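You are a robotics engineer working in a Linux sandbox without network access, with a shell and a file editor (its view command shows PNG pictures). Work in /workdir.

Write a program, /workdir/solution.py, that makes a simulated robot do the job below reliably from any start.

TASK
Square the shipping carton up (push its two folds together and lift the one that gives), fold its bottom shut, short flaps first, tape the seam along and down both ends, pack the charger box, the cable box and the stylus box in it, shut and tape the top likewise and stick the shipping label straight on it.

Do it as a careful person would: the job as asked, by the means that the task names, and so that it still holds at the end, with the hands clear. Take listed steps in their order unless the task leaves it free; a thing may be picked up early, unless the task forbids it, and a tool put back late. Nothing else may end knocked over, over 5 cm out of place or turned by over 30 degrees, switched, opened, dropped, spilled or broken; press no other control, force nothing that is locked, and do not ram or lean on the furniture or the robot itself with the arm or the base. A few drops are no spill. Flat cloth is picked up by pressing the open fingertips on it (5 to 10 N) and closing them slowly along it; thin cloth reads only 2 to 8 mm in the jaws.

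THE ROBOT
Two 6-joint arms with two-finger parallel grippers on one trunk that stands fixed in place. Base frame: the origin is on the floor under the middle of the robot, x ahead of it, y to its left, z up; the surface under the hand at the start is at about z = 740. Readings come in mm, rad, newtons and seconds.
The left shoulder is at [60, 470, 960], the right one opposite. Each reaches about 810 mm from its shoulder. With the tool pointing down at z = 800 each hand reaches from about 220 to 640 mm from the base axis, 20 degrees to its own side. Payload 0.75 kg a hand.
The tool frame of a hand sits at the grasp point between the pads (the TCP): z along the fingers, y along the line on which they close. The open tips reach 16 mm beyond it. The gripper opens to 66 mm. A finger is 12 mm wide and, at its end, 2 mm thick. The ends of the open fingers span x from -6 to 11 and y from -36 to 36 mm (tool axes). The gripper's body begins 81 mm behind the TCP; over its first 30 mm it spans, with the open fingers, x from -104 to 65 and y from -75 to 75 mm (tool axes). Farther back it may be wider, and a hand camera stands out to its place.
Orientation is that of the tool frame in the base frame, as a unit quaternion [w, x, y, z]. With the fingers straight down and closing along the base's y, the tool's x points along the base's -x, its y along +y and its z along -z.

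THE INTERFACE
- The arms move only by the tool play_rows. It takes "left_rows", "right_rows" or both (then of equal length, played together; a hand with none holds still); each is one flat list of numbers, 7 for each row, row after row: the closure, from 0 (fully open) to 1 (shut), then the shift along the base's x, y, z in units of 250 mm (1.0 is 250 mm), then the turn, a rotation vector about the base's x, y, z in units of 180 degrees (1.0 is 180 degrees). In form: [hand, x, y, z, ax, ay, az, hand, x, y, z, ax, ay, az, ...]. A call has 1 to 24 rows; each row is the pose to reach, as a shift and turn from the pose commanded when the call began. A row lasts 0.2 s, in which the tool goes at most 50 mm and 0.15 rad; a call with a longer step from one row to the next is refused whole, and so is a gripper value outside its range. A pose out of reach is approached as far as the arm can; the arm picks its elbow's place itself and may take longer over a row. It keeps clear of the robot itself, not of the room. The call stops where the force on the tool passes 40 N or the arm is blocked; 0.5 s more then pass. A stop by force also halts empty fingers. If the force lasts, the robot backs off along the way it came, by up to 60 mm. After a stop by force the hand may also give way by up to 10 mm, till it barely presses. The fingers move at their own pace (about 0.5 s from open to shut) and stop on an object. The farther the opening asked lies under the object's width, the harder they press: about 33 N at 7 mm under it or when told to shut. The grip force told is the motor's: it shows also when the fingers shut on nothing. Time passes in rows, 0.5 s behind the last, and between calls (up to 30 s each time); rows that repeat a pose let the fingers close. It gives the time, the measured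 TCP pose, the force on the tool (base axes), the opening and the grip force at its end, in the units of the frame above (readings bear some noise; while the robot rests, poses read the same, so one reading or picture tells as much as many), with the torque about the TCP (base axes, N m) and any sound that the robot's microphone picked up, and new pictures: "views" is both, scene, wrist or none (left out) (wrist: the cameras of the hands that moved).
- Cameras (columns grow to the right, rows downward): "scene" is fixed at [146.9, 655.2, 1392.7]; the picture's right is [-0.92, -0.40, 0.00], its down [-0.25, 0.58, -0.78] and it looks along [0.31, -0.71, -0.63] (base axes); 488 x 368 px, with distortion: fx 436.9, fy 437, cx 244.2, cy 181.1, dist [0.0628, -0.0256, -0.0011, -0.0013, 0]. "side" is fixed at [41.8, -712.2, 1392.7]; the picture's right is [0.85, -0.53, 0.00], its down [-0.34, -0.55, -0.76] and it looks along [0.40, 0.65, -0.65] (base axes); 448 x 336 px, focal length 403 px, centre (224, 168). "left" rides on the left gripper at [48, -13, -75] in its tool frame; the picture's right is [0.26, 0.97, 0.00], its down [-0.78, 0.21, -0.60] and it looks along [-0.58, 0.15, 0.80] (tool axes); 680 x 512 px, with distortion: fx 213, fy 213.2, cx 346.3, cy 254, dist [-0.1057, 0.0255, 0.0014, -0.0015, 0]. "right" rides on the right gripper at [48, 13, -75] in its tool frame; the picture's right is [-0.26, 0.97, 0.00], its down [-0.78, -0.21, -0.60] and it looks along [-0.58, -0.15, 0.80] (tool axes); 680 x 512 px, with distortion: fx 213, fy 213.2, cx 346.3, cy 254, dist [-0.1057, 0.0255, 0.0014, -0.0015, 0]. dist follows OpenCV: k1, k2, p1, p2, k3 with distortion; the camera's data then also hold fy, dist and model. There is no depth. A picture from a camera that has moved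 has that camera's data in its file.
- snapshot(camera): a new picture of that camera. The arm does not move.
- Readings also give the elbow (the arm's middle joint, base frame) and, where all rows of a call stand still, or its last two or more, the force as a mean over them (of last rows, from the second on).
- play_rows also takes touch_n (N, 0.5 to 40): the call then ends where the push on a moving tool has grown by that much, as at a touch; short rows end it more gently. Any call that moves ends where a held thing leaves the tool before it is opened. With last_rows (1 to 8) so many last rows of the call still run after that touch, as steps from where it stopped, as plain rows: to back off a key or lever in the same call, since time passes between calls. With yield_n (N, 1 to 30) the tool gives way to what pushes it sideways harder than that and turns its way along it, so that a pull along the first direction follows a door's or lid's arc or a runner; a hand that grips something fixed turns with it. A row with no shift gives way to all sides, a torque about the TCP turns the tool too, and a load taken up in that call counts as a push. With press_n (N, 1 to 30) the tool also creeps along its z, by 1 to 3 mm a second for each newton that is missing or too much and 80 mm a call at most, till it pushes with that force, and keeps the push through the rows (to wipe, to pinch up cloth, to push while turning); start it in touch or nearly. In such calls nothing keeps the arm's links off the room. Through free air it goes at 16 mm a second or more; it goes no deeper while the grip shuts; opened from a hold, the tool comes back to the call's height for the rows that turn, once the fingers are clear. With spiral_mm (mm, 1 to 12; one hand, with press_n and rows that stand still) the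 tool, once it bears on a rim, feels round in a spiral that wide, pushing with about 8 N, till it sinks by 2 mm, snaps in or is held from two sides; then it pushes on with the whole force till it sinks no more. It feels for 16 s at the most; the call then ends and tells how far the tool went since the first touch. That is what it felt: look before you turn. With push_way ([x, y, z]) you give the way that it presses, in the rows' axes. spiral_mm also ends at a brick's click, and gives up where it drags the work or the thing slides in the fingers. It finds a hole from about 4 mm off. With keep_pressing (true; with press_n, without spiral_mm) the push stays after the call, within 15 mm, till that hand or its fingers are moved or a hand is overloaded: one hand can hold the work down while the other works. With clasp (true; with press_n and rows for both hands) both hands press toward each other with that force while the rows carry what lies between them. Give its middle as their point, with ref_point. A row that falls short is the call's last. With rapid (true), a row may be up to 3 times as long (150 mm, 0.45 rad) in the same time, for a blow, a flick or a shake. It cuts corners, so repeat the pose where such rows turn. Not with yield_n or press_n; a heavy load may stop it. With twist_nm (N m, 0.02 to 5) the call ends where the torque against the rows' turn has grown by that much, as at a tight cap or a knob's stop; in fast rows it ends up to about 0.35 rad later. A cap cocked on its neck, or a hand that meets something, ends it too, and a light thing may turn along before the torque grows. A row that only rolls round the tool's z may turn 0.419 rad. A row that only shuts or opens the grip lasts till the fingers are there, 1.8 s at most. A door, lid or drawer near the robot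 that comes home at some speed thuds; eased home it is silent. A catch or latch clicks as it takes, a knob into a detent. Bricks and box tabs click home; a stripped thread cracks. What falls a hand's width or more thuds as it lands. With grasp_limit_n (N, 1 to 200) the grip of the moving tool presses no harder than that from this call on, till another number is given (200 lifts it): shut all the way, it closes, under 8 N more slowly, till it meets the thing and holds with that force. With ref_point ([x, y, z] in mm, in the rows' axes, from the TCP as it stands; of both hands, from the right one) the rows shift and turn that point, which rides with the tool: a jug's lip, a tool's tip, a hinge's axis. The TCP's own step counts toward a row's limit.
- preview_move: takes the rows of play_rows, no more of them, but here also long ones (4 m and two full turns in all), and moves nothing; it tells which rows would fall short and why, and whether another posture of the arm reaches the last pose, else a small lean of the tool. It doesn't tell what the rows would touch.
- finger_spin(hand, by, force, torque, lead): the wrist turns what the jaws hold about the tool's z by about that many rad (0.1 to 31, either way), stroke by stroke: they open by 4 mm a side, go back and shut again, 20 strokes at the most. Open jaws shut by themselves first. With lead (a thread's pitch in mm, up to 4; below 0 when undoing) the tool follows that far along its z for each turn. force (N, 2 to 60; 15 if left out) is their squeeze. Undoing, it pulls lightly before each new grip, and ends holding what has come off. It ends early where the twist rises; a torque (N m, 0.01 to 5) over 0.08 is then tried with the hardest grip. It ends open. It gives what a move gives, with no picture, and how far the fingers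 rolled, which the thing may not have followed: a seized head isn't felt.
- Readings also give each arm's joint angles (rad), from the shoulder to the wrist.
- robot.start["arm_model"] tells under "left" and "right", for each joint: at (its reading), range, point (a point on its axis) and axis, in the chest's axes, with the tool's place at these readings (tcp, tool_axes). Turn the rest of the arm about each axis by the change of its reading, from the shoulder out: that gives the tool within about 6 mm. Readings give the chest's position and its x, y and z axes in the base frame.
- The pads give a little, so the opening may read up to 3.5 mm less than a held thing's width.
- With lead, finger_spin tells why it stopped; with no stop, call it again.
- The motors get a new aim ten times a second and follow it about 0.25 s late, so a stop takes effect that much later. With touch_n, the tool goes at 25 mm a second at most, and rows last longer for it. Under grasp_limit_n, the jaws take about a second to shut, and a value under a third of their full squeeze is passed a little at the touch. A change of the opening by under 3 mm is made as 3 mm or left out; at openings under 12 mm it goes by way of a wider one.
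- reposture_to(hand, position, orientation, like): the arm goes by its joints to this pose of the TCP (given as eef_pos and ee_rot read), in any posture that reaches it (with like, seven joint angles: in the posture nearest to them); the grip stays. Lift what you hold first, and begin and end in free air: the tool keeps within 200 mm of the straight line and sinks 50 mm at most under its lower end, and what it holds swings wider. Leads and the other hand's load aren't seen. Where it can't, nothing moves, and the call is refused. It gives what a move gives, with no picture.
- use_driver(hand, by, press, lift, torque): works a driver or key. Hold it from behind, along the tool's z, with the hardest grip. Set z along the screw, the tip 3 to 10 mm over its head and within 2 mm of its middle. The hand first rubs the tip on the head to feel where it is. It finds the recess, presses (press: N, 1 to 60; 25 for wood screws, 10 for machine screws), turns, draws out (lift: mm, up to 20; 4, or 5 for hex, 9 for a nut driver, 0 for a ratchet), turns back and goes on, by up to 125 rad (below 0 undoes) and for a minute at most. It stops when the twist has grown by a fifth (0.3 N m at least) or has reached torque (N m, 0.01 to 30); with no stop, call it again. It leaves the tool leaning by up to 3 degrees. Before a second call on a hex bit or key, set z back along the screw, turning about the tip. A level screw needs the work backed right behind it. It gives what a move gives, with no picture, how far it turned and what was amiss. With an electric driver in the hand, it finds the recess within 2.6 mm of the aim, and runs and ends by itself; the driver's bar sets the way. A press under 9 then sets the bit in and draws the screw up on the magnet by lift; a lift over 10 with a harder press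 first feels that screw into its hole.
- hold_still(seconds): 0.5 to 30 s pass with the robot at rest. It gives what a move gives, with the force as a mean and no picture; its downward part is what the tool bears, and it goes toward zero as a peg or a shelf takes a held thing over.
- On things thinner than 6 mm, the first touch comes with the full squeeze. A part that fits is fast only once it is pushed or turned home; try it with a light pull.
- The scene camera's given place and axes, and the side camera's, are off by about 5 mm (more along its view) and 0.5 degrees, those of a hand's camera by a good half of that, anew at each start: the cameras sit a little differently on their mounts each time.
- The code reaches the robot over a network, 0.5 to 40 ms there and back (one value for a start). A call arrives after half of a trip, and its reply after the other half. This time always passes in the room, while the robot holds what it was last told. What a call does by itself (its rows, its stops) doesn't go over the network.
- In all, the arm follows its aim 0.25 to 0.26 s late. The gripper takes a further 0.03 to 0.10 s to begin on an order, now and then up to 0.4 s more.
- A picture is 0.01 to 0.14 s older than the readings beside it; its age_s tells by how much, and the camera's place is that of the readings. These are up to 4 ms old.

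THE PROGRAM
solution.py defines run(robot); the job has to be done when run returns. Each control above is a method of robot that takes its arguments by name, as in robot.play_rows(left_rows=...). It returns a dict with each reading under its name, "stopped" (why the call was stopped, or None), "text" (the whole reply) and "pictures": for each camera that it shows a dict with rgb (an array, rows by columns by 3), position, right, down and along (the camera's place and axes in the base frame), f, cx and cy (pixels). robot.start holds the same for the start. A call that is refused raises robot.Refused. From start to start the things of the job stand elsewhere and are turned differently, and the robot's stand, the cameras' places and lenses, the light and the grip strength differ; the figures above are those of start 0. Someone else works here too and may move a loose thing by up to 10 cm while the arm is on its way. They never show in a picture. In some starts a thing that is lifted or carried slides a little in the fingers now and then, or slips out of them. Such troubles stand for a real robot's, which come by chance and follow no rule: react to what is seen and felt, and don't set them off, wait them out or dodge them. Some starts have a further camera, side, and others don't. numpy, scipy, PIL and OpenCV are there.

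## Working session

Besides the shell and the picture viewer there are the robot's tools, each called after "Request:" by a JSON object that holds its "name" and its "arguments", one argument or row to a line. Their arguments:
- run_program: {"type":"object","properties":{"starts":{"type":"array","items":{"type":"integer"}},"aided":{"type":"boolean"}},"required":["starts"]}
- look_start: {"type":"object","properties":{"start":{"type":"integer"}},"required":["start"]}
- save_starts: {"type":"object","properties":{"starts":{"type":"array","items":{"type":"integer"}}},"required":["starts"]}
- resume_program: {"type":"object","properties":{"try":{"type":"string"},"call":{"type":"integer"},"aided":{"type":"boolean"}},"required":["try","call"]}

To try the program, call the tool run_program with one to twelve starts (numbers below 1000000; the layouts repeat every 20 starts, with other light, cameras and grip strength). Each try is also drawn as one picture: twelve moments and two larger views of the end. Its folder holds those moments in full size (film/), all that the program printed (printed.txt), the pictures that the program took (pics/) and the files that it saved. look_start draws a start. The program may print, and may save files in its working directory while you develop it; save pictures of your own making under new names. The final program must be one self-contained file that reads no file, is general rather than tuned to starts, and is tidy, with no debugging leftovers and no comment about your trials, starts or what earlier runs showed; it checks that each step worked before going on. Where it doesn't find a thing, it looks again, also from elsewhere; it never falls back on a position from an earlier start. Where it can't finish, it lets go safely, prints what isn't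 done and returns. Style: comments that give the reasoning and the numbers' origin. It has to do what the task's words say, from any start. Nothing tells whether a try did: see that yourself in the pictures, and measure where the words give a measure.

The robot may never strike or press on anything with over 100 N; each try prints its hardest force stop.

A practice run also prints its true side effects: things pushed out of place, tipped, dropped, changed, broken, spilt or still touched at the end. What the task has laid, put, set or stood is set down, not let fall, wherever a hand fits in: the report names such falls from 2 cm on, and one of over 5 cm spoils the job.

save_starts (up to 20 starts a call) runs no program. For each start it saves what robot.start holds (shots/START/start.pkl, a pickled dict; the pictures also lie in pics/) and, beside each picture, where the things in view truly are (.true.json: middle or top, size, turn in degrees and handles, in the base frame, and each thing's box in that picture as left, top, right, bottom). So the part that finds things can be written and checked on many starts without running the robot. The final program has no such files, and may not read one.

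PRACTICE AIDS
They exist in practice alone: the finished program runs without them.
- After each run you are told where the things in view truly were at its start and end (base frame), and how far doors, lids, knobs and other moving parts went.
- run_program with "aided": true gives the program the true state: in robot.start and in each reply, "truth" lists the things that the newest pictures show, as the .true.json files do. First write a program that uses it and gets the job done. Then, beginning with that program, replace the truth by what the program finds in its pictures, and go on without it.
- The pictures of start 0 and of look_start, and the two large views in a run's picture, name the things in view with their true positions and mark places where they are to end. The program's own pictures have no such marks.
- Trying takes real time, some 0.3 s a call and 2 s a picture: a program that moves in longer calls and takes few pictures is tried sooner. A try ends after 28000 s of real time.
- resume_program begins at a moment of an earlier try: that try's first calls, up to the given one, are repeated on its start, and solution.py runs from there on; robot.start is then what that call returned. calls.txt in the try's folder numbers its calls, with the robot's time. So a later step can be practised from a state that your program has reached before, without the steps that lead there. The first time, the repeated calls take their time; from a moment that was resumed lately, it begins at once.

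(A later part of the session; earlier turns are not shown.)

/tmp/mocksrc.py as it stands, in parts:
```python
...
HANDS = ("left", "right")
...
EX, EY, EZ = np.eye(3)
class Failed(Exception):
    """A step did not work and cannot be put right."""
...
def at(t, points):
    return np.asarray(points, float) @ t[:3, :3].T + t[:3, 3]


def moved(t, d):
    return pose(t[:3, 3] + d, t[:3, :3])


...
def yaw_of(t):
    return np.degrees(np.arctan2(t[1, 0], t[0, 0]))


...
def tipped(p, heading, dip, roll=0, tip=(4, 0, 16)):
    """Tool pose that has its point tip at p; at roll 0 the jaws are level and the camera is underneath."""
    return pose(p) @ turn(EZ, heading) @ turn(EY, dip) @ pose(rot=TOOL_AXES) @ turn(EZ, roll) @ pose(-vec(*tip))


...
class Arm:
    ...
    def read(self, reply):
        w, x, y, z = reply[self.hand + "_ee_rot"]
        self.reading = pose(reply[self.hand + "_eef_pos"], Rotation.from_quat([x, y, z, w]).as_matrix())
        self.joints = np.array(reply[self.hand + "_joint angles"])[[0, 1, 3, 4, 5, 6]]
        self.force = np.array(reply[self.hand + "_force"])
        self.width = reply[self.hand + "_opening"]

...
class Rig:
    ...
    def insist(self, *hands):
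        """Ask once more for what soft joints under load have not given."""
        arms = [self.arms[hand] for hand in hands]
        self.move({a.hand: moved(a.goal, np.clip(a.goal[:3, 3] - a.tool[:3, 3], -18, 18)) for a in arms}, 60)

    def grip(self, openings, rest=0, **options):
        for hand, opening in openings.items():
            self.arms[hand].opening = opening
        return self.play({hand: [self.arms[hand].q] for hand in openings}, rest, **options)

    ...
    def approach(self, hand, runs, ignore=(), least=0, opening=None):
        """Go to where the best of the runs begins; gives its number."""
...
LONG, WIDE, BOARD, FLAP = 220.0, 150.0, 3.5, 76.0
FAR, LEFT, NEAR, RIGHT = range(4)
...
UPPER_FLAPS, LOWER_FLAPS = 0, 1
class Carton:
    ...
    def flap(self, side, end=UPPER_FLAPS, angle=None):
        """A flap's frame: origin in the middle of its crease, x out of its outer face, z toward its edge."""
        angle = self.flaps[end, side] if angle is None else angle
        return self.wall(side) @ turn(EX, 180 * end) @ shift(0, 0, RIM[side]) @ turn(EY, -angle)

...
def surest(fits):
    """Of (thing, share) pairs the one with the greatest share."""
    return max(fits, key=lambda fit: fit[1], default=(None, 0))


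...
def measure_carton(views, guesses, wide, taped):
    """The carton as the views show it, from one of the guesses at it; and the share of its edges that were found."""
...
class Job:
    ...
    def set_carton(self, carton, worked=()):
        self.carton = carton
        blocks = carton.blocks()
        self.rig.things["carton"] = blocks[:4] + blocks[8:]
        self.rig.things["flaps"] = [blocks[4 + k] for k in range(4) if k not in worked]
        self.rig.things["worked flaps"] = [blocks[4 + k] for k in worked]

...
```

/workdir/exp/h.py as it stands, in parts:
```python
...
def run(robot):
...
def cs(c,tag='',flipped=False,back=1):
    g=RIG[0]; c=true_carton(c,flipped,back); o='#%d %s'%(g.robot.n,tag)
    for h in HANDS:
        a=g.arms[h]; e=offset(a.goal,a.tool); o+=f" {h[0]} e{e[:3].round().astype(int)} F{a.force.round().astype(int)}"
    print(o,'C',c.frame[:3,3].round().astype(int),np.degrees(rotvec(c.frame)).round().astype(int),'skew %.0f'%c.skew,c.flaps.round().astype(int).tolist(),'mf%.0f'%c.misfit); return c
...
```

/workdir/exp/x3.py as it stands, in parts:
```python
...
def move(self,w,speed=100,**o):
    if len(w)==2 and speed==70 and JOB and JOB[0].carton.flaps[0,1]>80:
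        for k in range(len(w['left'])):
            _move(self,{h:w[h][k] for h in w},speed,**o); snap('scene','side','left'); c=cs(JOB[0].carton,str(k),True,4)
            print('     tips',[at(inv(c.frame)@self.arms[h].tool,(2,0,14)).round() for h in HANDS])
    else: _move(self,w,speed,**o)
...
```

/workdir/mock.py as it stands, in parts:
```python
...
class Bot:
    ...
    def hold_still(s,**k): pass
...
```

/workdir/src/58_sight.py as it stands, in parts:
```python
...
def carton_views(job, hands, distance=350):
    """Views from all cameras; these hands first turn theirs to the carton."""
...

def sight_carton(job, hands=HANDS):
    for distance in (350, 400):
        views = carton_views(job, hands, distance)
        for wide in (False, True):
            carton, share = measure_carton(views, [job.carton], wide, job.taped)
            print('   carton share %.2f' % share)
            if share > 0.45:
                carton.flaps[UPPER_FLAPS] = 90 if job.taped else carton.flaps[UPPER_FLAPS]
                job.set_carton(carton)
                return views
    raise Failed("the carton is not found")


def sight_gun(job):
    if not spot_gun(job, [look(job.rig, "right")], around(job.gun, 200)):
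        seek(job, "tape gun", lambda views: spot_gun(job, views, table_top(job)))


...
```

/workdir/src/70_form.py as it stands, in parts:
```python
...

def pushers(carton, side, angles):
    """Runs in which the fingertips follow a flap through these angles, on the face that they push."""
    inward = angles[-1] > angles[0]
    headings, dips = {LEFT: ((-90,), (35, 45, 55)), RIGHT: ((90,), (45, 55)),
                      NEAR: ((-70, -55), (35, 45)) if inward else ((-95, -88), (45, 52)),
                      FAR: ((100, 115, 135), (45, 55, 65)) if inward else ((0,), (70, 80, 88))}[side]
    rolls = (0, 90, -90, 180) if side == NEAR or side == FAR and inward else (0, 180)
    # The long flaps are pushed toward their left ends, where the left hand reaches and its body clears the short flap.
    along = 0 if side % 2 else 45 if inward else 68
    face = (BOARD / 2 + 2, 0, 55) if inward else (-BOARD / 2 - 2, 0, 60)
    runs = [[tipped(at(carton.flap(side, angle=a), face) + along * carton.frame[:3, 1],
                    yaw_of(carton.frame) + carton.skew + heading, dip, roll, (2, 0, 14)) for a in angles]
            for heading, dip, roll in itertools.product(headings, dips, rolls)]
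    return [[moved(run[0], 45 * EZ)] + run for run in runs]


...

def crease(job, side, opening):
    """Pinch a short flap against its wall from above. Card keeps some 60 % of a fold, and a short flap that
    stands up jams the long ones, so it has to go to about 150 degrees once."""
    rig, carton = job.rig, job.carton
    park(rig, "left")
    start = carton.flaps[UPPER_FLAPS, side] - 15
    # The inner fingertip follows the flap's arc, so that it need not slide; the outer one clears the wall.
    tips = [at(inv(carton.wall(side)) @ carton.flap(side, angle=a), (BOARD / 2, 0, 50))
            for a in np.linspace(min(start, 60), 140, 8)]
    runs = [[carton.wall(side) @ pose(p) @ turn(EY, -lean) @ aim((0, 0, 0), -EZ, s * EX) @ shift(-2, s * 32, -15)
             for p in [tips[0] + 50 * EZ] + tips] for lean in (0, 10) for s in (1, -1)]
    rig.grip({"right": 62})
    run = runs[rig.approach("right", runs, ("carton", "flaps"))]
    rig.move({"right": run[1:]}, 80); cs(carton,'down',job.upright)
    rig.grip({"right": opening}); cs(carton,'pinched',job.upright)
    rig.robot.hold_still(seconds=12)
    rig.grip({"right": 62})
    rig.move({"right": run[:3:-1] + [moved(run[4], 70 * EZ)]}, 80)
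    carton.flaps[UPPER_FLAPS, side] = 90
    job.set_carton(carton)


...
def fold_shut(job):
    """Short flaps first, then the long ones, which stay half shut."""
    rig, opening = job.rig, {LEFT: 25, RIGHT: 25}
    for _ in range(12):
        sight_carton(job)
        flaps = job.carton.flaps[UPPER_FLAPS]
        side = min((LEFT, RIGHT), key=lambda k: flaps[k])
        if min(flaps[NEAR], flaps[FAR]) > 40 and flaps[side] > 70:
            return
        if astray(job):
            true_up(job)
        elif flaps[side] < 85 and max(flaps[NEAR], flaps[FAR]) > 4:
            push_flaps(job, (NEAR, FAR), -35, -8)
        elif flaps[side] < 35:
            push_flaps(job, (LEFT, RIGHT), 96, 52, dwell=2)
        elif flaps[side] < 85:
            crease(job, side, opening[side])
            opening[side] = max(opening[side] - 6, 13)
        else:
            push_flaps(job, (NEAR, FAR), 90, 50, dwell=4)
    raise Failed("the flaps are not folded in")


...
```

```bash
cd /workdir && ./oo | sed 's/, \[90, 90, 90, 90\]//' | sed -n '53,$p' | grep -v "^#[0-9]* [0-9] l\|tips" | cut -c1-170 | head -50;  ./oo | sed 's/, \[90, 90, 90, 90\]//' | sed -n '53,76p' | cut -c1-150
```

```text
  #187 SLID shipping carton [475.0, -199.0, 792.0] -81.0 -> [498.0, -200.0, 792.0] -85.0 since 186
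  #187 SLID charger box [417.0, -207.0, 775.0] 8.0 -> [441.0, -205.0, 774.0] 5.0 since 186
#194 10 l e[-4 -4  9] F[-5  6  5] r e[1 1 2] F[5 0 7] C [ 425 -210  792] [0 0 3] skew 2 [[68, 90, 8, 90]] mf1
#198 11 l e[-6 -5  9] F[-5  6  6] r e[1 1 3] F[5 1 8] C [ 426 -211  792] [0 0 3] skew 2 [[74, 90, 7, 90]] mf1
#202 12 l e[-6 -6 10] F[-3  0  5] r e[1 1 3] F[4 1 8] C [ 427 -210  792] [0 0 3] skew 2 [[79, 90, 7, 90]] mf1
#203 pushed l e[-3 -2  5] F[ 0 -4  3] r e[1 2 2] F[4 2 8] C [ 436 -211  792] [ 0  0 -1] skew 2 [[80, 90, 2, 90]] mf1
#211 sight_carton [ 425. -215.  792.] y2 err [-11  -4   0   0   0   3] skew -0 (2) [38 88 12 90] ([46 90  1 90])
  #216 SLID shipping carton [513.0, -210.0, 792.0] -91.0 -> [472.0, -195.0, 792.0] -83.0 since 215
  #216 SLID charger box [457.0, -208.0, 774.0] -1.0 -> [417.0, -201.0, 774.0] 6.0 since 215
#227 sight_carton [ 399. -218.  792.] y11 err [ 4 -4  0  0  0  0] skew 1 (2) [46 89  4 90] ([46 90  4 90])
  #266 SLID shipping carton [486.0, -202.0, 792.0] -83.0 -> [506.0, -202.0, 792.0] -85.0 since 265
  #266 SLID charger box [432.0, -208.0, 774.0] 7.0 -> [452.0, -206.0, 774.0] 5.0 since 265
#277 10 l e[-2 -3  4] F[-5 12  6] r e[1 2 3] F[5 0 6] C [ 439 -211  792] [0 0 1] skew 2 [[68, 90, 6, 90]] mf1
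#281 11 l e[-4 -4  4] F[-6 11  6] r e[1 1 3] F[4 0 7] C [ 440 -211  792] [0 0 0] skew 2 [[73, 90, 6, 90]] mf1
#285 12 l e[-3 -4  5] F[-4  5  6] r e[1 2 3] F[5 0 8] C [ 441 -211  792] [0 0 0] skew 2 [[79, 90, 6, 90]] mf1
#286 pushed l e[-5 -4  2] F[ 0 -9  0] r e[1 3 3] F[5 3 9] C [ 443 -211  792] [ 0  0 -1] skew 2 [[81, 90, 5, 90]] mf1
#294 sight_carton [ 436. -215.  792.] y5 err [-9 -4  0  0  0  6] skew -4 (2) [44 88  2 90] ([48 90  3 90])
  #299 SLID shipping carton [523.0, -210.0, 792.0] -91.0 -> [470.0, -193.0, 792.0] -86.0 since 298
  #299 SLID charger box [469.0, -208.0, 774.0] -1.0 -> [417.0, -196.0, 774.0] 4.0 since 298
#315 sight_carton [ 385. -211.  792.] y11 err [ 3 -4  0  0  0  0] skew 1 (2) [47 89  5 91] ([48 90  4 90])
#368 10 l e[-3 -3  2] F[-4  7  3] r e[ 2 -1  3] F[4 0 8] C [ 423 -202  792] [ 0  0 -7] skew 2 [[66, 90, 6, 90]] mf1
#372 11 l e[-3 -3  2] F[-3  1  3] r e[2 0 4] F[5 0 7] C [ 424 -202  792] [ 0  0 -7] skew 2 [[72, 90, 6, 90]] mf1
#376 12 l e[-2 -2  1] F[ 0 -5  4] r e[1 0 3] F[4 0 8] C [ 427 -203  792] [ 0  0 -9] skew 2 [[78, 90, 5, 90]] mf1
#377 pushed l e[-4 -2 -2] F[  3 -15  -2] r e[ 3 -1  4] F[3 0 8] C [ 427 -203  792] [ 0  0 -9] skew 2 [[80, 90, 5, 90]] mf1
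#385 sight_carton [ 420. -205.  792.] y-3 err [-8 -2  0  0  0  6] skew -5 (2) [45 89  5 90] ([48 90  4 90])
  #392 SLID shipping carton [505.0, -212.0, 792.0] -99.0 -> [470.0, -194.0, 792.0] -87.0 since 391
  #392 SLID charger box [454.0, -203.0, 774.0] -10.0 -> [419.0, -196.0, 774.0] 3.0 since 391
#410 sight_carton [ 387. -210.  792.] y12 err [ 3 -3  0  0  0  0] skew 1 (2) [48 89  4 91] ([48 90  4 90])
#460 10 l e[0 0 3] F[-2 -1  4] r e[1 1 3] F[4 0 7] C [ 426 -200  792] [ 0  0 -8] skew 2 [[66, 90, 6, 90]] mf1
#464 11 l e[-1  0  1] F[ 0 -4  4] r e[1 1 3] F[4 1 6] C [ 427 -201  792] [ 0  0 -9] skew 2 [[72, 90, 6, 90]] mf1
#468 12 l e[-2  0  0] F[ 0 -4  5] r e[0 1 4] F[4 0 8] C [ 428 -201  792] [ 0  0 -9] skew 2 [[77, 90, 5, 90]] mf1
#469 pushed l e[-2  1 -2] F[-10  18   4] r e[1 1 4] F[5 0 7] C [ 429 -201  792] [  0   0 -10] skew 2 [[80, 90, 5, 90]] mf1
Traceback (most recent call last):
  File "solution.py", line 2215, in run
    try: main(g,S)
  File "solution.py", line 2272, in main
    t=time.process_time(); print('==',k,STEPS[k][0]); STEPS[k][1](job); print('   cpu %.0f'%(time.process_time()-t),end=' '); checkpoint(job,k+1)
  File "solution.py", line 1718, in fold_shut
    raise Failed("the flaps are not folded in")
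<run_path>.Failed: the flaps are not folded in
     tips [array([-72.,  38., 108.]), array([ 64.,  47., 102.])]
#166 3 l e[-2 -1  4] F[-5 16  3] r e[ 0  1 -2] F[17  6 -3] C [ 392 -214  792] [0 0 9] skew 2 [[43, 90, 7, 90]] mf1
     tips [array([-70.,  37., 107.]), array([ 54.,  48., 101.])]
#170 4 l e[-5 -2  4] F[-6 13  3] r e[ 1  1 -1] F[18  6 -3] C [ 395 -213  792] [0 0 9] skew 2 [[44, 90, 8, 90]] mf1
     tips [array([-69.,  36., 105.]), array([ 45.,  48., 100.])]
#174 5 l e[-7 -3  5] F[-7 15  4] r e[ 1  1 -1] F[16  5 -2] C [ 395 -213  792] [0 0 9] skew 2 [[50, 90, 12, 90]] mf1
     tips [array([-65.,  36., 103.]), array([38., 48., 96.])]
#178 6 l e[-7 -4  7] F[-7 15  4] r e[1 1 0] F[18  6 -3] C [ 398 -213  792] [0 0 8] skew 2 [[57, 90, 15, 90]] mf1
     tips [array([-62.,  35., 100.]), array([29., 47., 93.])]
#182 7 l e[-11  -6   9] F[-10  15   5] r e[2 1 1] F[17  5 -2] C [ 399 -213  792] [0 0 9] skew 2 [[62, 90, 17, 90]] mf1
     tips [array([-62.,  34.,  97.]), array([24., 47., 89.])]
#186 8 l e[-14  -8  11] F[-10  13   7] r e[2 1 2] F[18  5 -2] C [ 399 -213  792] [0 0 9] skew 2 [[67, 90, 20, 90]] mf1
     tips [array([-61.,  32.,  93.]), array([20., 47., 84.])]
  #187 SLID shipping carton [475.0, -199.0, 792.0] -81.0 -> [498.0, -200.0, 792.0] -85.0 since 186
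  #187 SLID charger box [417.0, -207.0, 775.0] 8.0 -> [441.0, -205.0, 774.0] 5.0 since 186
#190 9 l e[-4 -4 10] F[-4  5  5] r e[0 2 0] F[11  3  2] C [ 423 -210  792] [0 0 4] skew 2 [[65, 90, 8, 90]] mf1
     tips [array([-74.,  30.,  85.]), array([-14.,  47.,  76.])]
#194 10 l e[-4 -4  9] F[-5  6  5] r e[1 1 2] F[5 0 7] C [ 425 -210  792] [0 0 3] skew 2 [[68, 90, 8, 90]] mf1
     tips [array([-73.,  30.,  77.]), array([-19.,  47.,  71.])]
#198 11 l e[-6 -5  9] F[-5  6  6] r e[1 1 3] F[5 1 8] C [ 426 -211  792] [0 0 3] skew 2 [[74, 90, 7, 90]] mf1
     tips [array([-73.,  30.,  71.]), array([-22.,  47.,  64.])]
#202 12 l e[-6 -6 10] F[-3  0  5] r e[1 1 3] F[4 1 8] C [ 427 -210  792] [0 0 3] skew 2 [[79, 90, 7, 90]] mf1
     tips [array([-74.,  28.,  65.]), array([-25.,  46.,  57.])]
#203 pushed l e[-3 -2  5] F[ 0 -4  3] r e[1 2 2] F[4 2 8] C [ 436 -211  792] [ 0  0 -1] skew 2 [[80, 90, 2, 90]] mf1
```

```bash
cd /workdir && grep -B2 "sight_carton" runs/084_start0/out.txt | grep "share\|sight_carton" | cut -c1-110 | paste -sd' ' | sed 's/   carton share/\n/g' | cut -c1-120
python3 - <<'E'
p='/workdir/src/70_form.py'; s=open(p).read()
a=s.index('def pushers('); b=s.index('def crease(')
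s=s[:a]+'''def pushers(carton, side, angle):
    """Runs in which the fingertips follow a flap to this angle, on the face that they push. They come down clear of
    its edge, and for a push inward they may stop at the wall first."""
    now, inward = carton.flaps[UPPER_FLAPS, side], angle > 0
    headings, dips = {LEFT: ((-90,), (35, 45, 55)), RIGHT: ((90,), (45, 55)),
                      NEAR: ((-55, -45), (35, 45)) if inward else ((-95, -88), (45, 52)),
                      FAR: ((100, 115, 135), (45, 55, 65)) if inward else ((0,), (70, 80, 88))}[side]
    rolls = (0, 90, -90, 180) if side == NEAR or side == FAR and inward else (0, 180)
    # The long flaps are pushed toward their left ends, where the left hand reaches and its body clears the short flap.
    along = carton.frame[:3, 1] * (0 if side % 2 else 45 if inward else 68)
    face = (BOARD / 2 + 2, 0, 55) if inward else (-BOARD / 2 - 2, 0, 60)
    tips = [at(carton.flap(side, angle=a), face) for a in np.linspace(min(now, 0) - 15 if inward else now + 14, angle, 14)]
    clear = tips[0] + carton.wall(side)[:3, 0] * inward * max(10, 10 - 0.8 * now)
    wall = at(carton.flap(side, angle=0), (BOARD / 2 + 2, 0, -15)) if inward else clear
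    return [[tipped(tip + along, yaw_of(carton.frame) + carton.skew + heading, dip, roll, (2, 0, 14))
             for tip in [clear + 45 * EZ, clear, wall] + tips] for heading, dip, roll in itertools.product(headings, dips, rolls)]


def push_flaps(job, sides, angle, rest, dwell):
    """Fold two opposite flaps to this angle; they come to rest at about rest degrees. The creases are stronger than
    the table's friction. So outward they go at once; inward the left hand braces the wall for the first flap, and the
    right one holds that down for the second. Jaws that lie open along a flap keep the carton from turning away."""
    rig, carton, ends = job.rig, job.carton, LEFT in sides
    rig.grip({"left": 66 * ends, "right": 66 if ends else 46 * (angle < 0)})
    job.set_carton(carton, sides)
    runs = {}
    for hand, side in zip(HANDS, sides):
        options = pushers(carton, side, angle)
        runs[hand] = options[rig.approach(hand, options, ("carton", "worked flaps") + ("flaps", "arm") * (angle > 0), -8)]
    rig.move({hand: run[1] for hand, run in runs.items()})
    if angle > 0:
        rig.move({"left": runs["left"][2]}, 60)
        for hand in ("right", "left"):
            rig.move({hand: runs[hand][3:]}, 70)
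            rig.insist(hand); cs(carton,'pushed',job.upright)
    else:
        rig.move({hand: run[3:] for hand, run in runs.items()}, 70); cs(carton,'pushed',job.upright)
    rig.robot.hold_still(seconds=dwell)
    rig.move({hand: run[:6:-1] + [moved(run[7], 60 * EZ)] for hand, run in runs.items()}, 90)
    carton.flaps[UPPER_FLAPS, list(sides)] = rest
    job.set_carton(carton)


'''+s[b:]
s=s.replace("push_flaps(job, (NEAR, FAR), -35, -8)","push_flaps(job, (NEAR, FAR), -35, -8, dwell=1)")
open(p,'w').write(s)
E
```

```text
 0.80 #8 sight_carton [ 386. -205.  792.] y12 err [ 4 -2  0  0  0  0] skew 1 (2) [-21   3 -19   6] ([-24   0 -21   6 
 0.83 #25 sight_carton [ 387. -208.  792.] y11 err [ 4 -3  0  0  0  0] skew 1 (2) [-22  59 -18  56] ([-24  57 -21  5 
 0.82 #39 sight_carton [ 389. -218.  792.] y12 err [ 4 -3  0  0  0  0] skew 2 (2) [-22  58 -18  90] ([-24  57 -20  9 
 0.81 #54 sight_carton [ 387. -207.  792.] y11 err [ 4 -4  0  0  0  0] skew 2 (2) [-22  89 -18  90] ([-24  91 -20  9 
 0.58 #125 sight_carton [ 428. -196.  792.] y0 err [-4 -4  0  0  0 -3] skew 5 (2) [39 89  9 91] ([43 90  4 90]) 
 0.79 #144 sight_carton [ 388. -217.  792.] y11 err [ 3 -3  0  0  0  0] skew 2 (2) [42 89  4 90] ([43 90  4 90]) 
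 0.51 #211 sight_carton [ 425. -215.  792.] y2 err [-11  -4   0   0   0   3] skew -0 (2) [38 88 12 90] ([46 90  1 90 
 0.76 #227 sight_carton [ 399. -218.  792.] y11 err [ 4 -4  0  0  0  0] skew 1 (2) [46 89  4 90] ([46 90  4 90]) 
 0.52 #294 sight_carton [ 436. -215.  792.] y5 err [-9 -4  0  0  0  6] skew -4 (2) [44 88  2 90] ([48 90  3 90]) 
 0.77 #315 sight_carton [ 385. -211.  792.] y11 err [ 3 -4  0  0  0  0] skew 1 (2) [47 89  5 91] ([48 90  4 90]) 
 0.50 #385 sight_carton [ 420. -205.  792.] y-3 err [-8 -2  0  0  0  6] skew -5 (2) [45 89  5 90] ([48 90  4 90]) 
 0.80 #410 sight_carton [ 387. -210.  792.] y12 err [ 3 -3  0  0  0  0] skew 1 (2) [48 89  4 91] ([48 90  4 90])
```

```bash
cd /workdir && python3 - <<'E'
p='/workdir/src/70_form.py'; s=open(p).read()
s=s.replace("push_flaps(job, (NEAR, FAR), 90, 50, dwell=4)","push_flaps(job, (NEAR, FAR), 95, 50, dwell=4)")
open(p,'w').write(s)
p='/workdir/src/58_sight.py'; s=open(p).read()
a=s.index('def sight_carton('); b=s.index('def sight_gun(')
s=s[:a]+'''def sight_carton(job, hands=HANDS):
    """A true fit explains 60 to 85 % of the visible edges, one that is a centimetre off about half."""
    for distance, least in ((350, 0.58), (400, 0.45)):
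        views = carton_views(job, hands, distance)
        carton, share = measure_carton(views, [job.carton], False, job.taped)
        if share < 0.68:
            carton, share = surest([(carton, share), measure_carton(views, [job.carton], True, job.taped)])
        print('   carton share %.2f' % share)
        if share > least:
            carton.flaps[UPPER_FLAPS] = 90 if job.taped else carton.flaps[UPPER_FLAPS]
            job.set_carton(carton)
            return views
    raise Failed("the carton is not found")


'''+s[b:]
open(p,'w').write(s)
E
./go 13 runs/083_start0/state_557.pkl
```

```text
(no output)
```

Request:
{"name": "resume_program", "arguments": {
  "try": "083_start0",
  "call": 557,
  "aided": true
}}

```text
start 0: the program ran to its end; ended at 1381 s after 210 calls; force stops 0; side effects: ship cable was dropped, not set down; cable box was let fall 5 cm into its place; picture: runs/085_start0/film.png
truly, at the start (base frame, mm): shipping carton middle [375.0, -110.0, 742.0], turned -92.0 degrees; charger box middle [419.0, 226.0, 758.0], turned 76.0 degrees; shipping carton inside top [331.0, -108.0, 818.0], turned -92.0 degrees; cable box middle [403.0, 78.0, 752.0], turned -49.0 degrees; stylus box middle [281.0, 178.0, 751.0], turned -80.0 degrees; shipping label middle [585.0, 111.0, 815.0], turned -67.0 degrees; shipping carton left bottom flap middle [292.0, -72.0, 748.0], turned to 0.0 degrees (shut 90.0, open 0.0); shipping carton front bottom flap middle [287.0, -107.0, 742.0], turned to 0.0 degrees (shut 90.0, open 0.0); shipping carton left wall middle [377.0, -75.0, 748.0], turned to 2.0 degrees (shut 90.0, open 0.0); shipping carton back bottom flap middle [281.0, -257.0, 751.0], turned to 0.0 degrees (shut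 90.0, open 0.0); shipping carton back wall middle [369.0, -260.0, 751.0], turned to 178.0 degrees (shut 90.0, open 0.0); shipping carton left top flap middle [461.0, -78.0, 748.0], turned to 0.0 degrees (shut 90.0, open 0.0); shipping carton right bottom flap middle [283.0, -292.0, 744.0], turned to -0.0 degrees (shut 90.0, open 0.0); shipping carton front top flap middle [464.0, -114.0, 742.0], turned to 0.0 degrees (shut 90.0, open 0.0); shipping carton right wall middle [368.0, -295.0, 744.0], turned to 2.0 degrees (shut 90.0, open 0.0); shipping carton back top flap middle [458.0, -263.0, 751.0], turned to 0.0 degrees (shut 90.0, open 0.0)
truly, at the end (base frame, mm): shipping carton middle [456.0, -197.0, 792.0], turned -80.0 degrees; charger box middle [397.0, -206.0, 775.0], turned 10.0 degrees; cable box middle [293.0, 262.0, 752.0], turned -91.0 degrees; stylus box middle [345.0, -213.0, 758.0], turned -81.0 degrees; shipping label middle [585.0, 111.0, 815.0], turned -67.0 degrees; shipping carton front top flap middle [468.0, -195.0, 879.0], turned to -17.9 degrees (shut 90.0, open 0.0); shipping carton right top flap middle [395.0, -291.0, 859.0], turned to 58.3 degrees (shut 90.0, open 0.0); shipping carton left top flap middle [361.0, -104.0, 877.0], turned to 1.5 degrees (shut 90.0, open 0.0); shipping carton right wall middle [401.0, -323.0, 792.0], turned to 88.1 degrees (shut 90.0, open 0.0); shipping carton back top flap middle [293.0, -232.0, 879.0], turned to -20.3 degrees (shut 90.0, open 0.0); shipping carton front bottom flap middle [419.0, -204.0, 742.0], turned to 90.0 degrees (shut 90.0, open 0.0); shipping carton left wall middle [361.0, -103.0, 792.0], turned to 88.1 degrees (shut 90.0, open 0.0); shipping carton right bottom flap middle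 [393.0, -286.0, 745.0], turned to 89.7 degrees (shut 90.0, open 0.0); shipping carton back wall middle [306.0, -229.0, 792.0], turned to 91.9 degrees (shut 90.0, open 0.0); shipping carton left bottom flap middle [369.0, -141.0, 745.0], turned to 89.7 degrees (shut 90.0, open 0.0); shipping carton back bottom flap middle [344.0, -223.0, 742.0], turned to 90.0 degrees (shut 90.0, open 0.0)
truly, parts that move: shipping carton left bottom flap turns from 90 (shut) to 0 (open) degrees: 0 at the start, 0 to 89.9 on the way, 89.7 at the end; shipping carton front bottom flap turns from 90 (shut) to 0 (open) degrees: 0 at the start, 0 to 90.2 on the way, 90 at the end; shipping carton left wall turns from 90 (shut) to 0 (open) degrees: 2 at the start, 2 to 88.1 on the way, 88.1 at the end; shipping carton back bottom flap turns from 90 (shut) to 0 (open) degrees: 0 at the start, 0 to 90.2 on the way, 90 at the end; shipping carton back wall turns from 90 (shut) to 0 (open) degrees: 178 at the start, 91.9 to 178 on the way, 91.9 at the end; shipping carton left top flap turns from 90 (shut) to 0 (open) degrees: 0 at the start, -0.2 to 1.6 on the way, 1.5 at the end; shipping carton right bottom flap turns from 90 (shut) to 0 (open) degrees: -0 at the start, -0 to 89.9 on the way, 89.7 at the end; shipping carton front top flap turns from 90 (shut) to 0 (open) degrees: 0 at the start, -23.9 to 0 on the way, -17.9 at the end
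EXC
```

```bash
cd /workdir && ./oo | sed 's/, \[90, 90, 90, 90\]//' | cut -c1-170 | head -24; cat runs/085_start0/printed.txt | head; grep -n "" runs/083_start0/out.txt | sed -n '/cable box (10/,/charger/p' | head -20
```

```text
runs/085_start0
== 9 folding the top shut
#8 sight_carton [ 386. -205.  792.] y12 err [ 4 -2  0  0  0  0] skew 1 (2) [-21   2 -18   6] ([-24   0 -21   6])
#19 pushed l e[ 0  0 -1] F[-5  9  4] r e[-1  1  2] F[2 0 8] C [ 381 -204  792] [ 0  0 11] skew 2 [[-24, 0, -21, 99]] mf1
  #20 SLID shipping carton [456.0, -186.0, 792.0] -79.0 -> [469.0, -245.0, 792.0] -79.0 since 19
  #20 SLID charger box [392.0, -199.0, 777.0] 11.0 -> [407.0, -257.0, 777.0] 11.0 since 19
#21 pushed l e[-2 -2  1] F[0 0 3] r e[-1  0  0] F[2 0 5] C [ 395 -262  792] [ 0  0 11] skew 2 [[-24, 2, -20, 84]] mf1
#29 sight_carton [ 399. -264.  792.] y11 err [ 4 -2  0  0  0  0] skew 2 (2) [-21   3 -18  56] ([-24   2 -20  54])
  #34 SLID shipping carton [469.0, -245.0, 793.0] -79.0 -> [455.0, -197.0, 793.0] -80.0 since 33
  #34 SLID charger box [406.0, -257.0, 777.0] 11.0 -> [392.0, -208.0, 777.0] 10.0 since 33
#45 sight_carton [ 389. -212.  792.] y10 err [ 4 -3  0  0  0  0] skew 1 (2) [-19   3 -18  55] ([-21   2 -20  54])
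#53 pushed l e[ 0 -1  0] F[-6 10  4] r e[2 1 2] F[4 0 8] C [ 386 -211  792] [ 0  0 10] skew 2 [[-21, 2, -20, 98]] mf1
  #54 SLID shipping carton [461.0, -196.0, 792.0] -80.0 -> [472.0, -253.0, 792.0] -80.0 since 53
  #54 SLID charger box [400.0, -206.0, 776.0] 9.0 -> [411.0, -262.0, 776.0] 9.0 since 53
#55 pushed l e[0 0 1] F[2 0 4] r e[1 1 0] F[0 0 6] C [ 396 -268  792] [ 0  0 10] skew 2 [[-21, 2, -20, 83]] mf1
#63 sight_carton [ 400. -271.  792.] y10 err [ 4 -3  0  0  0  0] skew 1 (2) [-19   4 -18  58] ([-21   2 -20  56])
  #70 SLID shipping carton [471.0, -253.0, 793.0] -80.0 -> [455.0, -198.0, 794.0] -80.0 since 69
  #70 SLID charger box [410.0, -263.0, 776.0] 9.0 -> [394.0, -208.0, 777.0] 10.0 since 69
#80 sight_carton [ 385. -215.  792.] y10 err [ 4 -3  0  0  0  0] skew 1 (2) [-16   4 -18  57] ([-19   2 -20  56])
#87 pushed l e[0 0 0] F[-6 10  3] r e[0 2 2] F[4 0 7] C [ 382 -213  792] [ 0  0 10] skew 2 [[-19, 2, -20, 98]] mf1
  #88 SLID shipping carton [457.0, -198.0, 792.0] -80.0 -> [469.0, -255.0, 792.0] -81.0 since 87
  #88 SLID charger box [397.0, -208.0, 776.0] 9.0 -> [408.0, -264.0, 776.0] 9.0 since 87
#89 pushed l e[0 0 0] F[-12  20   2] r e[0 0 1] F[ 0 -1  5] C [ 393 -271  792] [0 0 9] skew 2 [[-19, 2, -20, 84]] mf1
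#97 sight_carton [ 397. -274.  792.] y10 err [ 4 -2  0  0  0  0] skew 2 (2) [-16   3 -18  59] ([-19   2 -20  58])
EXC
34:   carry right cable box (10, -1) 0 merits 13 6 [ 412. -199.]
35:   cable box share 0.83
36:#101 sight_box err -5 4 -0.4 (96, 45, 24)
37:   cable box share 0.87
38:#103 sight_box err -4 4 -0.6 (96, 45, 24)
39:   carton share 0.78
40:#119 sight_carton [ 386. -204.  792.] y12 err [ 5  0  0  0  0 -2] skew 2 (-2) [-22   2 -19   6] ([-24   0 -21   6])
41:   carry left charger box (0, 1) 0 merits 15 15 [320.   0.]
```

View /workdir/runs/085_start0/film.png

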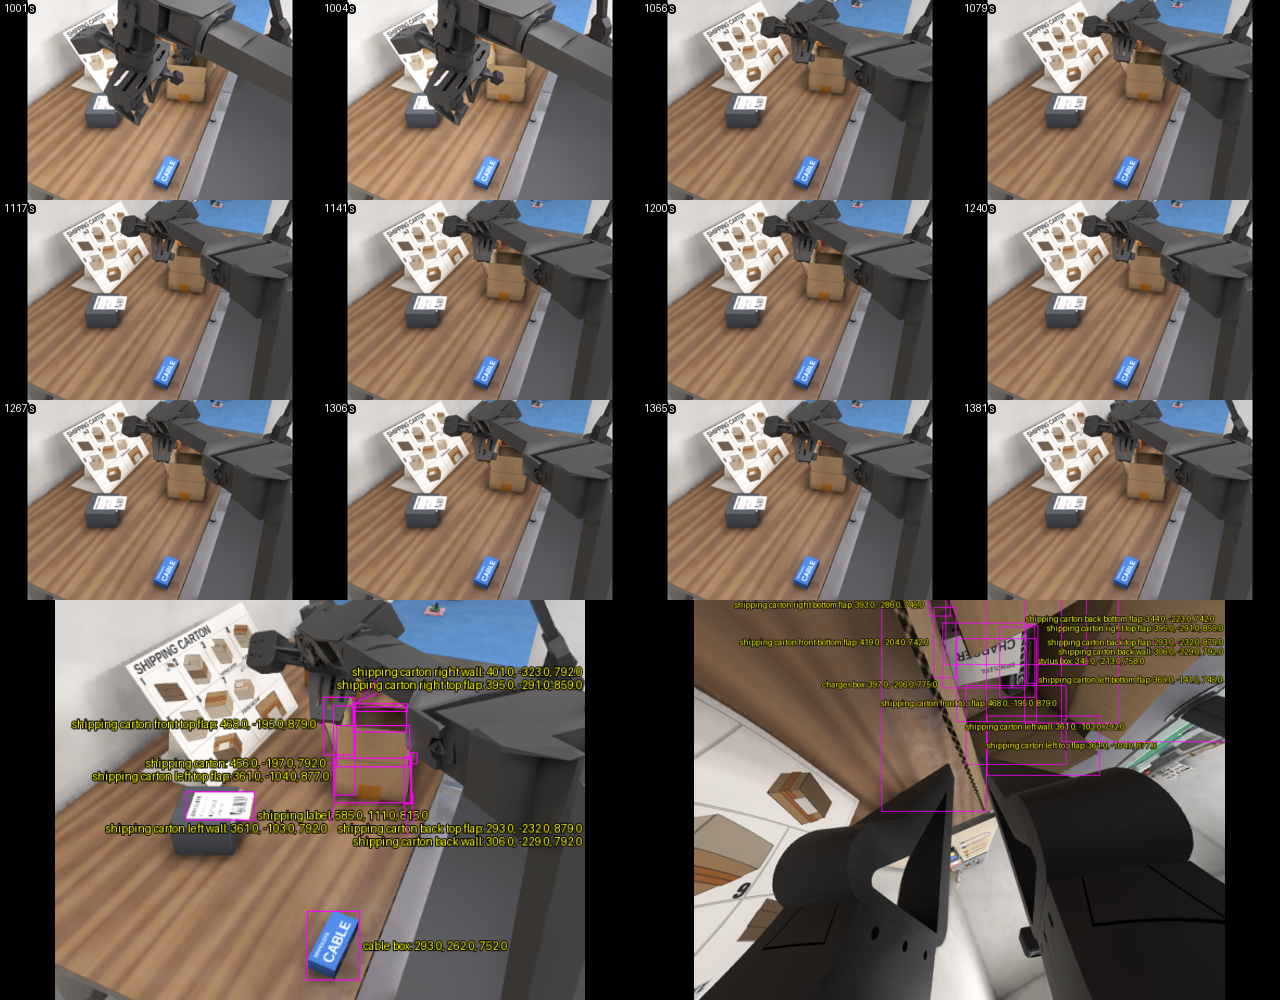

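```bash
cd /workdir && python3 - <<'E'
p='/workdir/src/70_form.py'; s=open(p).read()
a=s.index('    rig.move({hand: run[1] for hand, run in runs.items()})\n    if angle > 0:'); b=s.index('    carton.flaps[UPPER_FLAPS, list(sides)] = rest')
s=s[:a]+'''    rig.move({hand: run[1] for hand, run in runs.items()})
    for hands in (("right",), ("left",)) if angle > 0 else (HANDS,):
        rig.move({hand: runs[hand][3 if hand in hands else 2] for hand in HANDS}, 60)
        rig.move({hand: runs[hand][4:] for hand in hands}, 70)
        if angle > 0:
            rig.insist(*hands)
        cs(carton,'pushed',job.upright)
        rig.robot.hold_still(seconds=dwell)
        rig.move({hand: runs[hand][:2:-1] for hand in hands}, 100)
    rig.move({hand: run[1::-1] for hand, run in runs.items()})
'''+s[b:]
s=s.replace('''So outward they go at once; inward the left hand braces the wall for the first flap, and the
    right one holds that down for the second. Jaws''','''So outward they go at once, and inward one by one, while the other hand braces the opposite
    wall. Jaws''')
s=s.replace("push_flaps(job, (NEAR, FAR), 95, 50, dwell=4)","push_flaps(job, (NEAR, FAR), 90, 50, dwell=4)")
open(p,'w').write(s)
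E
./go 13 runs/083_start0/state_557.pkl
```

```text
(no output)
```

Request:
{"name": "resume_program", "arguments": {
  "try": "083_start0",
  "call": 557,
  "aided": true
}}

```text
start 0: the program ran to its end; ended at 1207 s after 95 calls; force stops 0; side effects: ship cable was dropped, not set down; cable box was let fall 5 cm into its place; picture: runs/086_start0/film.png
truly, at the start (base frame, mm): shipping carton middle [375.0, -110.0, 742.0], turned -92.0 degrees; charger box middle [419.0, 226.0, 758.0], turned 76.0 degrees; shipping carton inside top [331.0, -108.0, 818.0], turned -92.0 degrees; cable box middle [403.0, 78.0, 752.0], turned -49.0 degrees; stylus box middle [281.0, 178.0, 751.0], turned -80.0 degrees; shipping label middle [585.0, 111.0, 815.0], turned -67.0 degrees; shipping carton left bottom flap middle [292.0, -72.0, 748.0], turned to 0.0 degrees (shut 90.0, open 0.0); shipping carton front bottom flap middle [287.0, -107.0, 742.0], turned to 0.0 degrees (shut 90.0, open 0.0); shipping carton left wall middle [377.0, -75.0, 748.0], turned to 2.0 degrees (shut 90.0, open 0.0); shipping carton back bottom flap middle [281.0, -257.0, 751.0], turned to 0.0 degrees (shut 90.0, open 0.0); shipping carton back wall middle [369.0, -260.0, 751.0], turned to 178.0 degrees (shut 90.0, open 0.0); shipping carton left top flap middle [461.0, -78.0, 748.0], turned to 0.0 degrees (shut 90.0, open 0.0); shipping carton right bottom flap middle [283.0, -292.0, 744.0], turned to -0.0 degrees (shut 90.0, open 0.0); shipping carton front top flap middle [464.0, -114.0, 742.0], turned to 0.0 degrees (shut 90.0, open 0.0); shipping carton right wall middle [368.0, -295.0, 744.0], turned to 2.0 degrees (shut 90.0, open 0.0); shipping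 carton back top flap middle [458.0, -263.0, 751.0], turned to 0.0 degrees (shut 90.0, open 0.0)
truly, at the end (base frame, mm): shipping carton middle [453.0, -188.0, 792.0], turned -78.0 degrees; charger box middle [397.0, -199.0, 775.0], turned 11.0 degrees; cable box middle [293.0, 262.0, 752.0], turned -91.0 degrees; shipping label middle [585.0, 111.0, 815.0], turned -67.0 degrees; red tape gun middle [544.0, -562.0, 769.0], turned 22.0 degrees; shipping carton right wall middle [401.0, -315.0, 792.0], turned to 88.1 degrees (shut 90.0, open 0.0); shipping carton right top flap middle [393.0, -278.0, 840.0], turned to 89.4 degrees (shut 90.0, open 0.0); shipping carton right bottom flap middle [393.0, -278.0, 745.0], turned to 89.7 degrees (shut 90.0, open 0.0); shipping carton front top flap middle [424.0, -194.0, 867.0], turned to 51.2 degrees (shut 90.0, open 0.0); shipping carton back top flap middle [333.0, -217.0, 867.0], turned to 51.4 degrees (shut 90.0, open 0.0); shipping carton back wall middle [304.0, -223.0, 792.0], turned to 91.9 degrees (shut 90.0, open 0.0)
truly, parts that move: shipping carton left bottom flap turns from 90 (shut) to 0 (open) degrees: 0 at the start, 0 to 89.9 on the way, 89.7 at the end; shipping carton front bottom flap turns from 90 (shut) to 0 (open) degrees: 0 at the start, 0 to 90.2 on the way, 90 at the end; shipping carton left wall turns from 90 (shut) to 0 (open) degrees: 2 at the start, 2 to 88.1 on the way, 88.1 at the end; shipping carton back bottom flap turns from 90 (shut) to 0 (open) degrees: 0 at the start, 0 to 90.2 on the way, 90 at the end; shipping carton back wall turns from 90 (shut) to 0 (open) degrees: 178 at the start, 91.9 to 178 on the way, 91.9 at the end; shipping carton left top flap turns from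 90 (shut) to 0 (open) degrees: 0 at the start, -0.2 to 148.8 on the way, 90 at the end; shipping carton right bottom flap turns from 90 (shut) to 0 (open) degrees: -0 at the start, -0 to 89.9 on the way, 89.7 at the end; shipping carton front top flap turns from 90 (shut) to 0 (open) degrees: 0 at the start, -23.9 to 90.3 on the way, 51.2 at the end
EXC
```

```bash
cd /workdir && ./oo | sed 's/, \[90, 90, 90, 90\]//' | cut -c1-170 | head -44
```

```text
runs/086_start0
== 9 folding the top shut
#8 sight_carton [ 386. -205.  792.] y12 err [ 4 -2  0  0  0  0] skew 1 (2) [-21   2 -18   6] ([-24   0 -21   6])
#17 pushed l e[1 0 0] F[-6  9  4] r e[2 2 3] F[4 1 8] C [ 382 -204  792] [ 0  0 12] skew 2 [[-24, 0, -21, 98]] mf1
#22 pushed l e[ 1 -2  9] F[ 3 -4  6] r e[ 4  0 16] F[ -5 -11  31] C [ 384 -202  792] [ 0  0 12] skew 2 [[-24, 102, -21, 57]] mf1
#31 sight_carton [ 388. -205.  792.] y12 err [ 4 -4  0  0  0  0] skew 1 (2) [-22  58 -18  55] ([-24  57 -20  55])
#36 down l e[-2  2 -1] F[ 5 -3  2] r e[1 3 3] F[2 4 9] C [ 384 -201  792] [ 0  0 12] skew 2 [[-24, 57, -20, 136]] mf1
#37 pinched l e[-2  2 -1] F[ 6 -3  2] r e[1 1 2] F[4 2 8] C [ 386 -211  792] [ 0  0 12] skew 2 [[-24, 57, -20, 147]] mf1
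#46 sight_carton [ 390. -214.  792.] y12 err [ 4 -3  0  0  0  0] skew 2 (2) [-22  58 -18  89] ([-24  57 -20  89])
#50 down l e[-1  2 -3] F[ 5 -3  2] r e[2 0 4] F[ -9 -11   5] C [ 386 -211  792] [ 0  0 12] skew 2 [[-24, 138, -20, 89]] mf1
  #51 SLID charger box [402.0, -209.0, 776.0] 12.0 -> [399.0, -194.0, 776.0] 12.0 since 50
#51 pinched l e[-1  2 -3] F[ 5 -3  1] r e[0 4 3] F[-8 -9  5] C [ 383 -200  792] [ 0  0 12] skew 2 [[-24, 148, -20, 89]] mf1
#60 sight_carton [ 387. -203.  792.] y12 err [ 4 -3  0  0  0  0] skew 2 (2) [-22  89 -18  89] ([-24  90 -20  89])
#68 pushed l e[-4  0 -2] F[-3  4  4] r e[6 0 7] F[8 0 9] C [ 381 -202  792] [0 0 8] skew 2 [[90, 90, -12, 90]] mf1
#73 pushed l e[ 2 -3 16] F[ 0 -5 10] r e[2 0 0] F[10  4 -1] C [ 379 -205  792] [ 0  0 12] skew 2 [[51, 90, 90, 90]] mf1
#82 sight_carton [ 382. -209.  792.] y12 err [ 4 -3  0  0  0  0] skew 2 (2) [51 89 51 89] ([51 90 51 89])
   cpu 6 saved at 639
== 10 taping the top
#86 sight_gun err -1 -6 -0.4
  #95 SLID red tape gun [555.0, -546.0, 769.0] 20.0 -> [544.0, -562.0, 769.0] 22.0 since 94
  #95 STOP stopped in row 6 (right hand): the held thing left the tool; the commanded pose is now the measured one
Traceback (most recent call last):
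  File "solution.py", line 2219, in run
    try: main(g,S)
  File "solution.py", line 2276, in main
    t=time.process_time(); print('==',k,STEPS[k][0]); STEPS[k][1](job); print('   cpu %.0f'%(time.process_time()-t),end=' '); checkpoint(job,k+1)
  File "solution.py", line 1992, in tape
    take_gun(job)
  File "solution.py", line 1850, in take_gun
    rig.move({"right": [moved(grip, 100 * EZ), grip @ shift(0, 0, -280) @ turn(EY, -15)]})
  File "solution.py", line 458, in move
    raise Failed("a move was stopped (%s)" % (self.reply["stopped"] or "out of reach"))
<run_path>.Failed: a move was stopped (stopped in row 6 (right hand): the held thing left the tool; the commanded pose is now the measured one)
```

```bash
cd /workdir && grep -B4 -A1 "left the tool" runs/06[12]*/out.txt | cut -c1-230; python3 - <<'E'
p='/workdir/src/70_form.py'; s=open(p).read()
s=s.replace('''    rig.move({hand: run[1] for hand, run in runs.items()})
    for hands in (("right",), ("left",)) if angle > 0 else (HANDS,):
        rig.move({hand: runs[hand][3 if hand in hands else 2] for hand in HANDS}, 60)
''','''    for hands in (("right",), ("left",)) if angle > 0 else (HANDS,):
        rig.move({hand: [run[1], run[3 if hand in hands else 2]] for hand, run in runs.items()}, 70)
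''').replace("(BOARD / 2 + 2, 0, -15)) if inward","(BOARD / 2 + 6, 0, -15)) if inward")
open(p,'w').write(s)
E
grep -l "left the tool" runs/*/out.txt | tr '\n' ' '; ls -l --time-style=full-iso runs/08[1-6]*/solution.py runs/08[1-6]*/film.png | cut -c30-
```

```text
runs/061_start13/out.txt-#32 ('steer', 0, 30, 25) roller [-1. -3. 32.] phi 25 lean -0 play -0 e [ 1. -1. -5.] C [ 348. -216.] 10 
runs/061_start13/out.txt-#33 (0, -4, 25) roller [ 7.  5. 12.] phi 27 lean 2 play -0 e [-1. -1. 14.] C [ 348. -216.] 10 rip
runs/061_start13/out.txt-#34 (-109, -4, 20) roller [  5. -87.  12.] phi 25 lean 1 play 2 e [-1.  3. 11.] C [ 347. -216.] 10 rip, rip
runs/061_start13/out.txt-#36 (-111, -4, 20) roller [ 10. -96.  12.] phi 23 lean 2 play 3 e [-1.  3. 13.] C [ 347. -216.] 10 rip
runs/061_start13/out.txt:  #37 STOP stopped in row 21 (right hand): the held thing left the tool; the commanded pose is now the measured one
runs/061_start13/out.txt-Traceback (most recent call last):
--
runs/061_start13/out.txt-    job.rig.move({"right": [track(job, *step) for step in steps]}, speed)
runs/061_start13/out.txt-    ~~~~~~~~~~~~^^^^^^^^^^^^^^^^^^^^^^^^^^^^^^^^^^^^^^^^^^^^^^^^^^^^^^^^^
runs/061_start13/out.txt-  File "solution.py", line 456, in move
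runs/061_start13/out.txt-    raise Failed("a move was stopped (%s)" % (self.reply["stopped"] or "out of reach"))
runs/061_start13/out.txt:<run_path>.Failed: a move was stopped (stopped in row 21 (right hand): the held thing left the tool; the commanded pose is now the measured one)
--
runs/062_start13/out.txt-#33 ('steer', 0, 30, 25) roller [-1. -3. 28.] phi 24 lean -0 play -0 e [ 2.  2. -7.] C [ 348. -216.] 10 
runs/062_start13/out.txt-#34 (0, -4, 25) roller [ 5.  7. 11.] phi 27 lean 1 play -0 e [ 2.  1. 12.] C [ 348. -216.] 10 rip
runs/062_start13/out.txt-#35 (-109, -4, 20) roller [  6. -91.  11.] phi 24 lean 1 play 1 e [-1.  3. 10.] C [ 347. -216.] 10 rip, rip
runs/062_start13/out.txt-#37 (-111, -4, 20) roller [  9. -97.  11.] phi 23 lean 2 play 2 e [-0.  3. 12.] C [ 347. -216.] 10 rip
runs/062_start13/out.txt:  #38 STOP stopped in row 20 (right hand): the held thing left the tool; the commanded pose is now the measured one
runs/062_start13/out.txt-Traceback (most recent call last):
--
runs/062_start13/out.txt-    job.rig.move({"right": [track(job, *step) for step in steps]}, speed)
runs/062_start13/out.txt-    ~~~~~~~~~~~~^^^^^^^^^^^^^^^^^^^^^^^^^^^^^^^^^^^^^^^^^^^^^^^^^^^^^^^^^
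runs/062_start13/out.txt-  File "solution.py", line 456, in move
runs/062_start13/out.txt-    raise Failed("a move was stopped (%s)" % (self.reply["stopped"] or "out of reach"))
runs/062_start13/out.txt:<run_path>.Failed: a move was stopped (stopped in row 20 (right hand): the held thing left the tool; the commanded pose is now the measured one)
runs/032_start14/out.txt runs/056_start13/out.txt runs/061_start13/out.txt runs/062_start13/out.txt runs/075_start13/out.txt runs/083_start0/out.txt runs/084_start0/out.txt runs/086_start0/out.txt 264 1970-01-01 00:00:00.000000000 +0000 runs/081_start0/film.png
895 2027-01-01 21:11:00.156839682 +0000 runs/081_start0/solution.py
418 1970-01-01 00:00:00.000000000 +0000 runs/082_start0/film.png
009 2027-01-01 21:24:20.642112823 +0000 runs/082_start0/solution.py
576 1970-01-01 00:00:00.000000000 +0000 runs/083_start0/film.png
738 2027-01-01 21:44:07.718935286 +0000 runs/083_start0/solution.py
674 1970-01-01 00:00:00.000000000 +0000 runs/084_start0/film.png
853 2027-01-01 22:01:16.777755305 +0000 runs/084_start0/solution.py
025 1970-01-01 00:00:00.000000000 +0000 runs/085_start0/film.png
965 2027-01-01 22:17:36.671065359 +0000 runs/085_start0/solution.py
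371 1970-01-01 00:00:00.000000000 +0000 runs/086_start0/film.png
952 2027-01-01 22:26:12.662834475 +0000 runs/086_start0/solution.py
```

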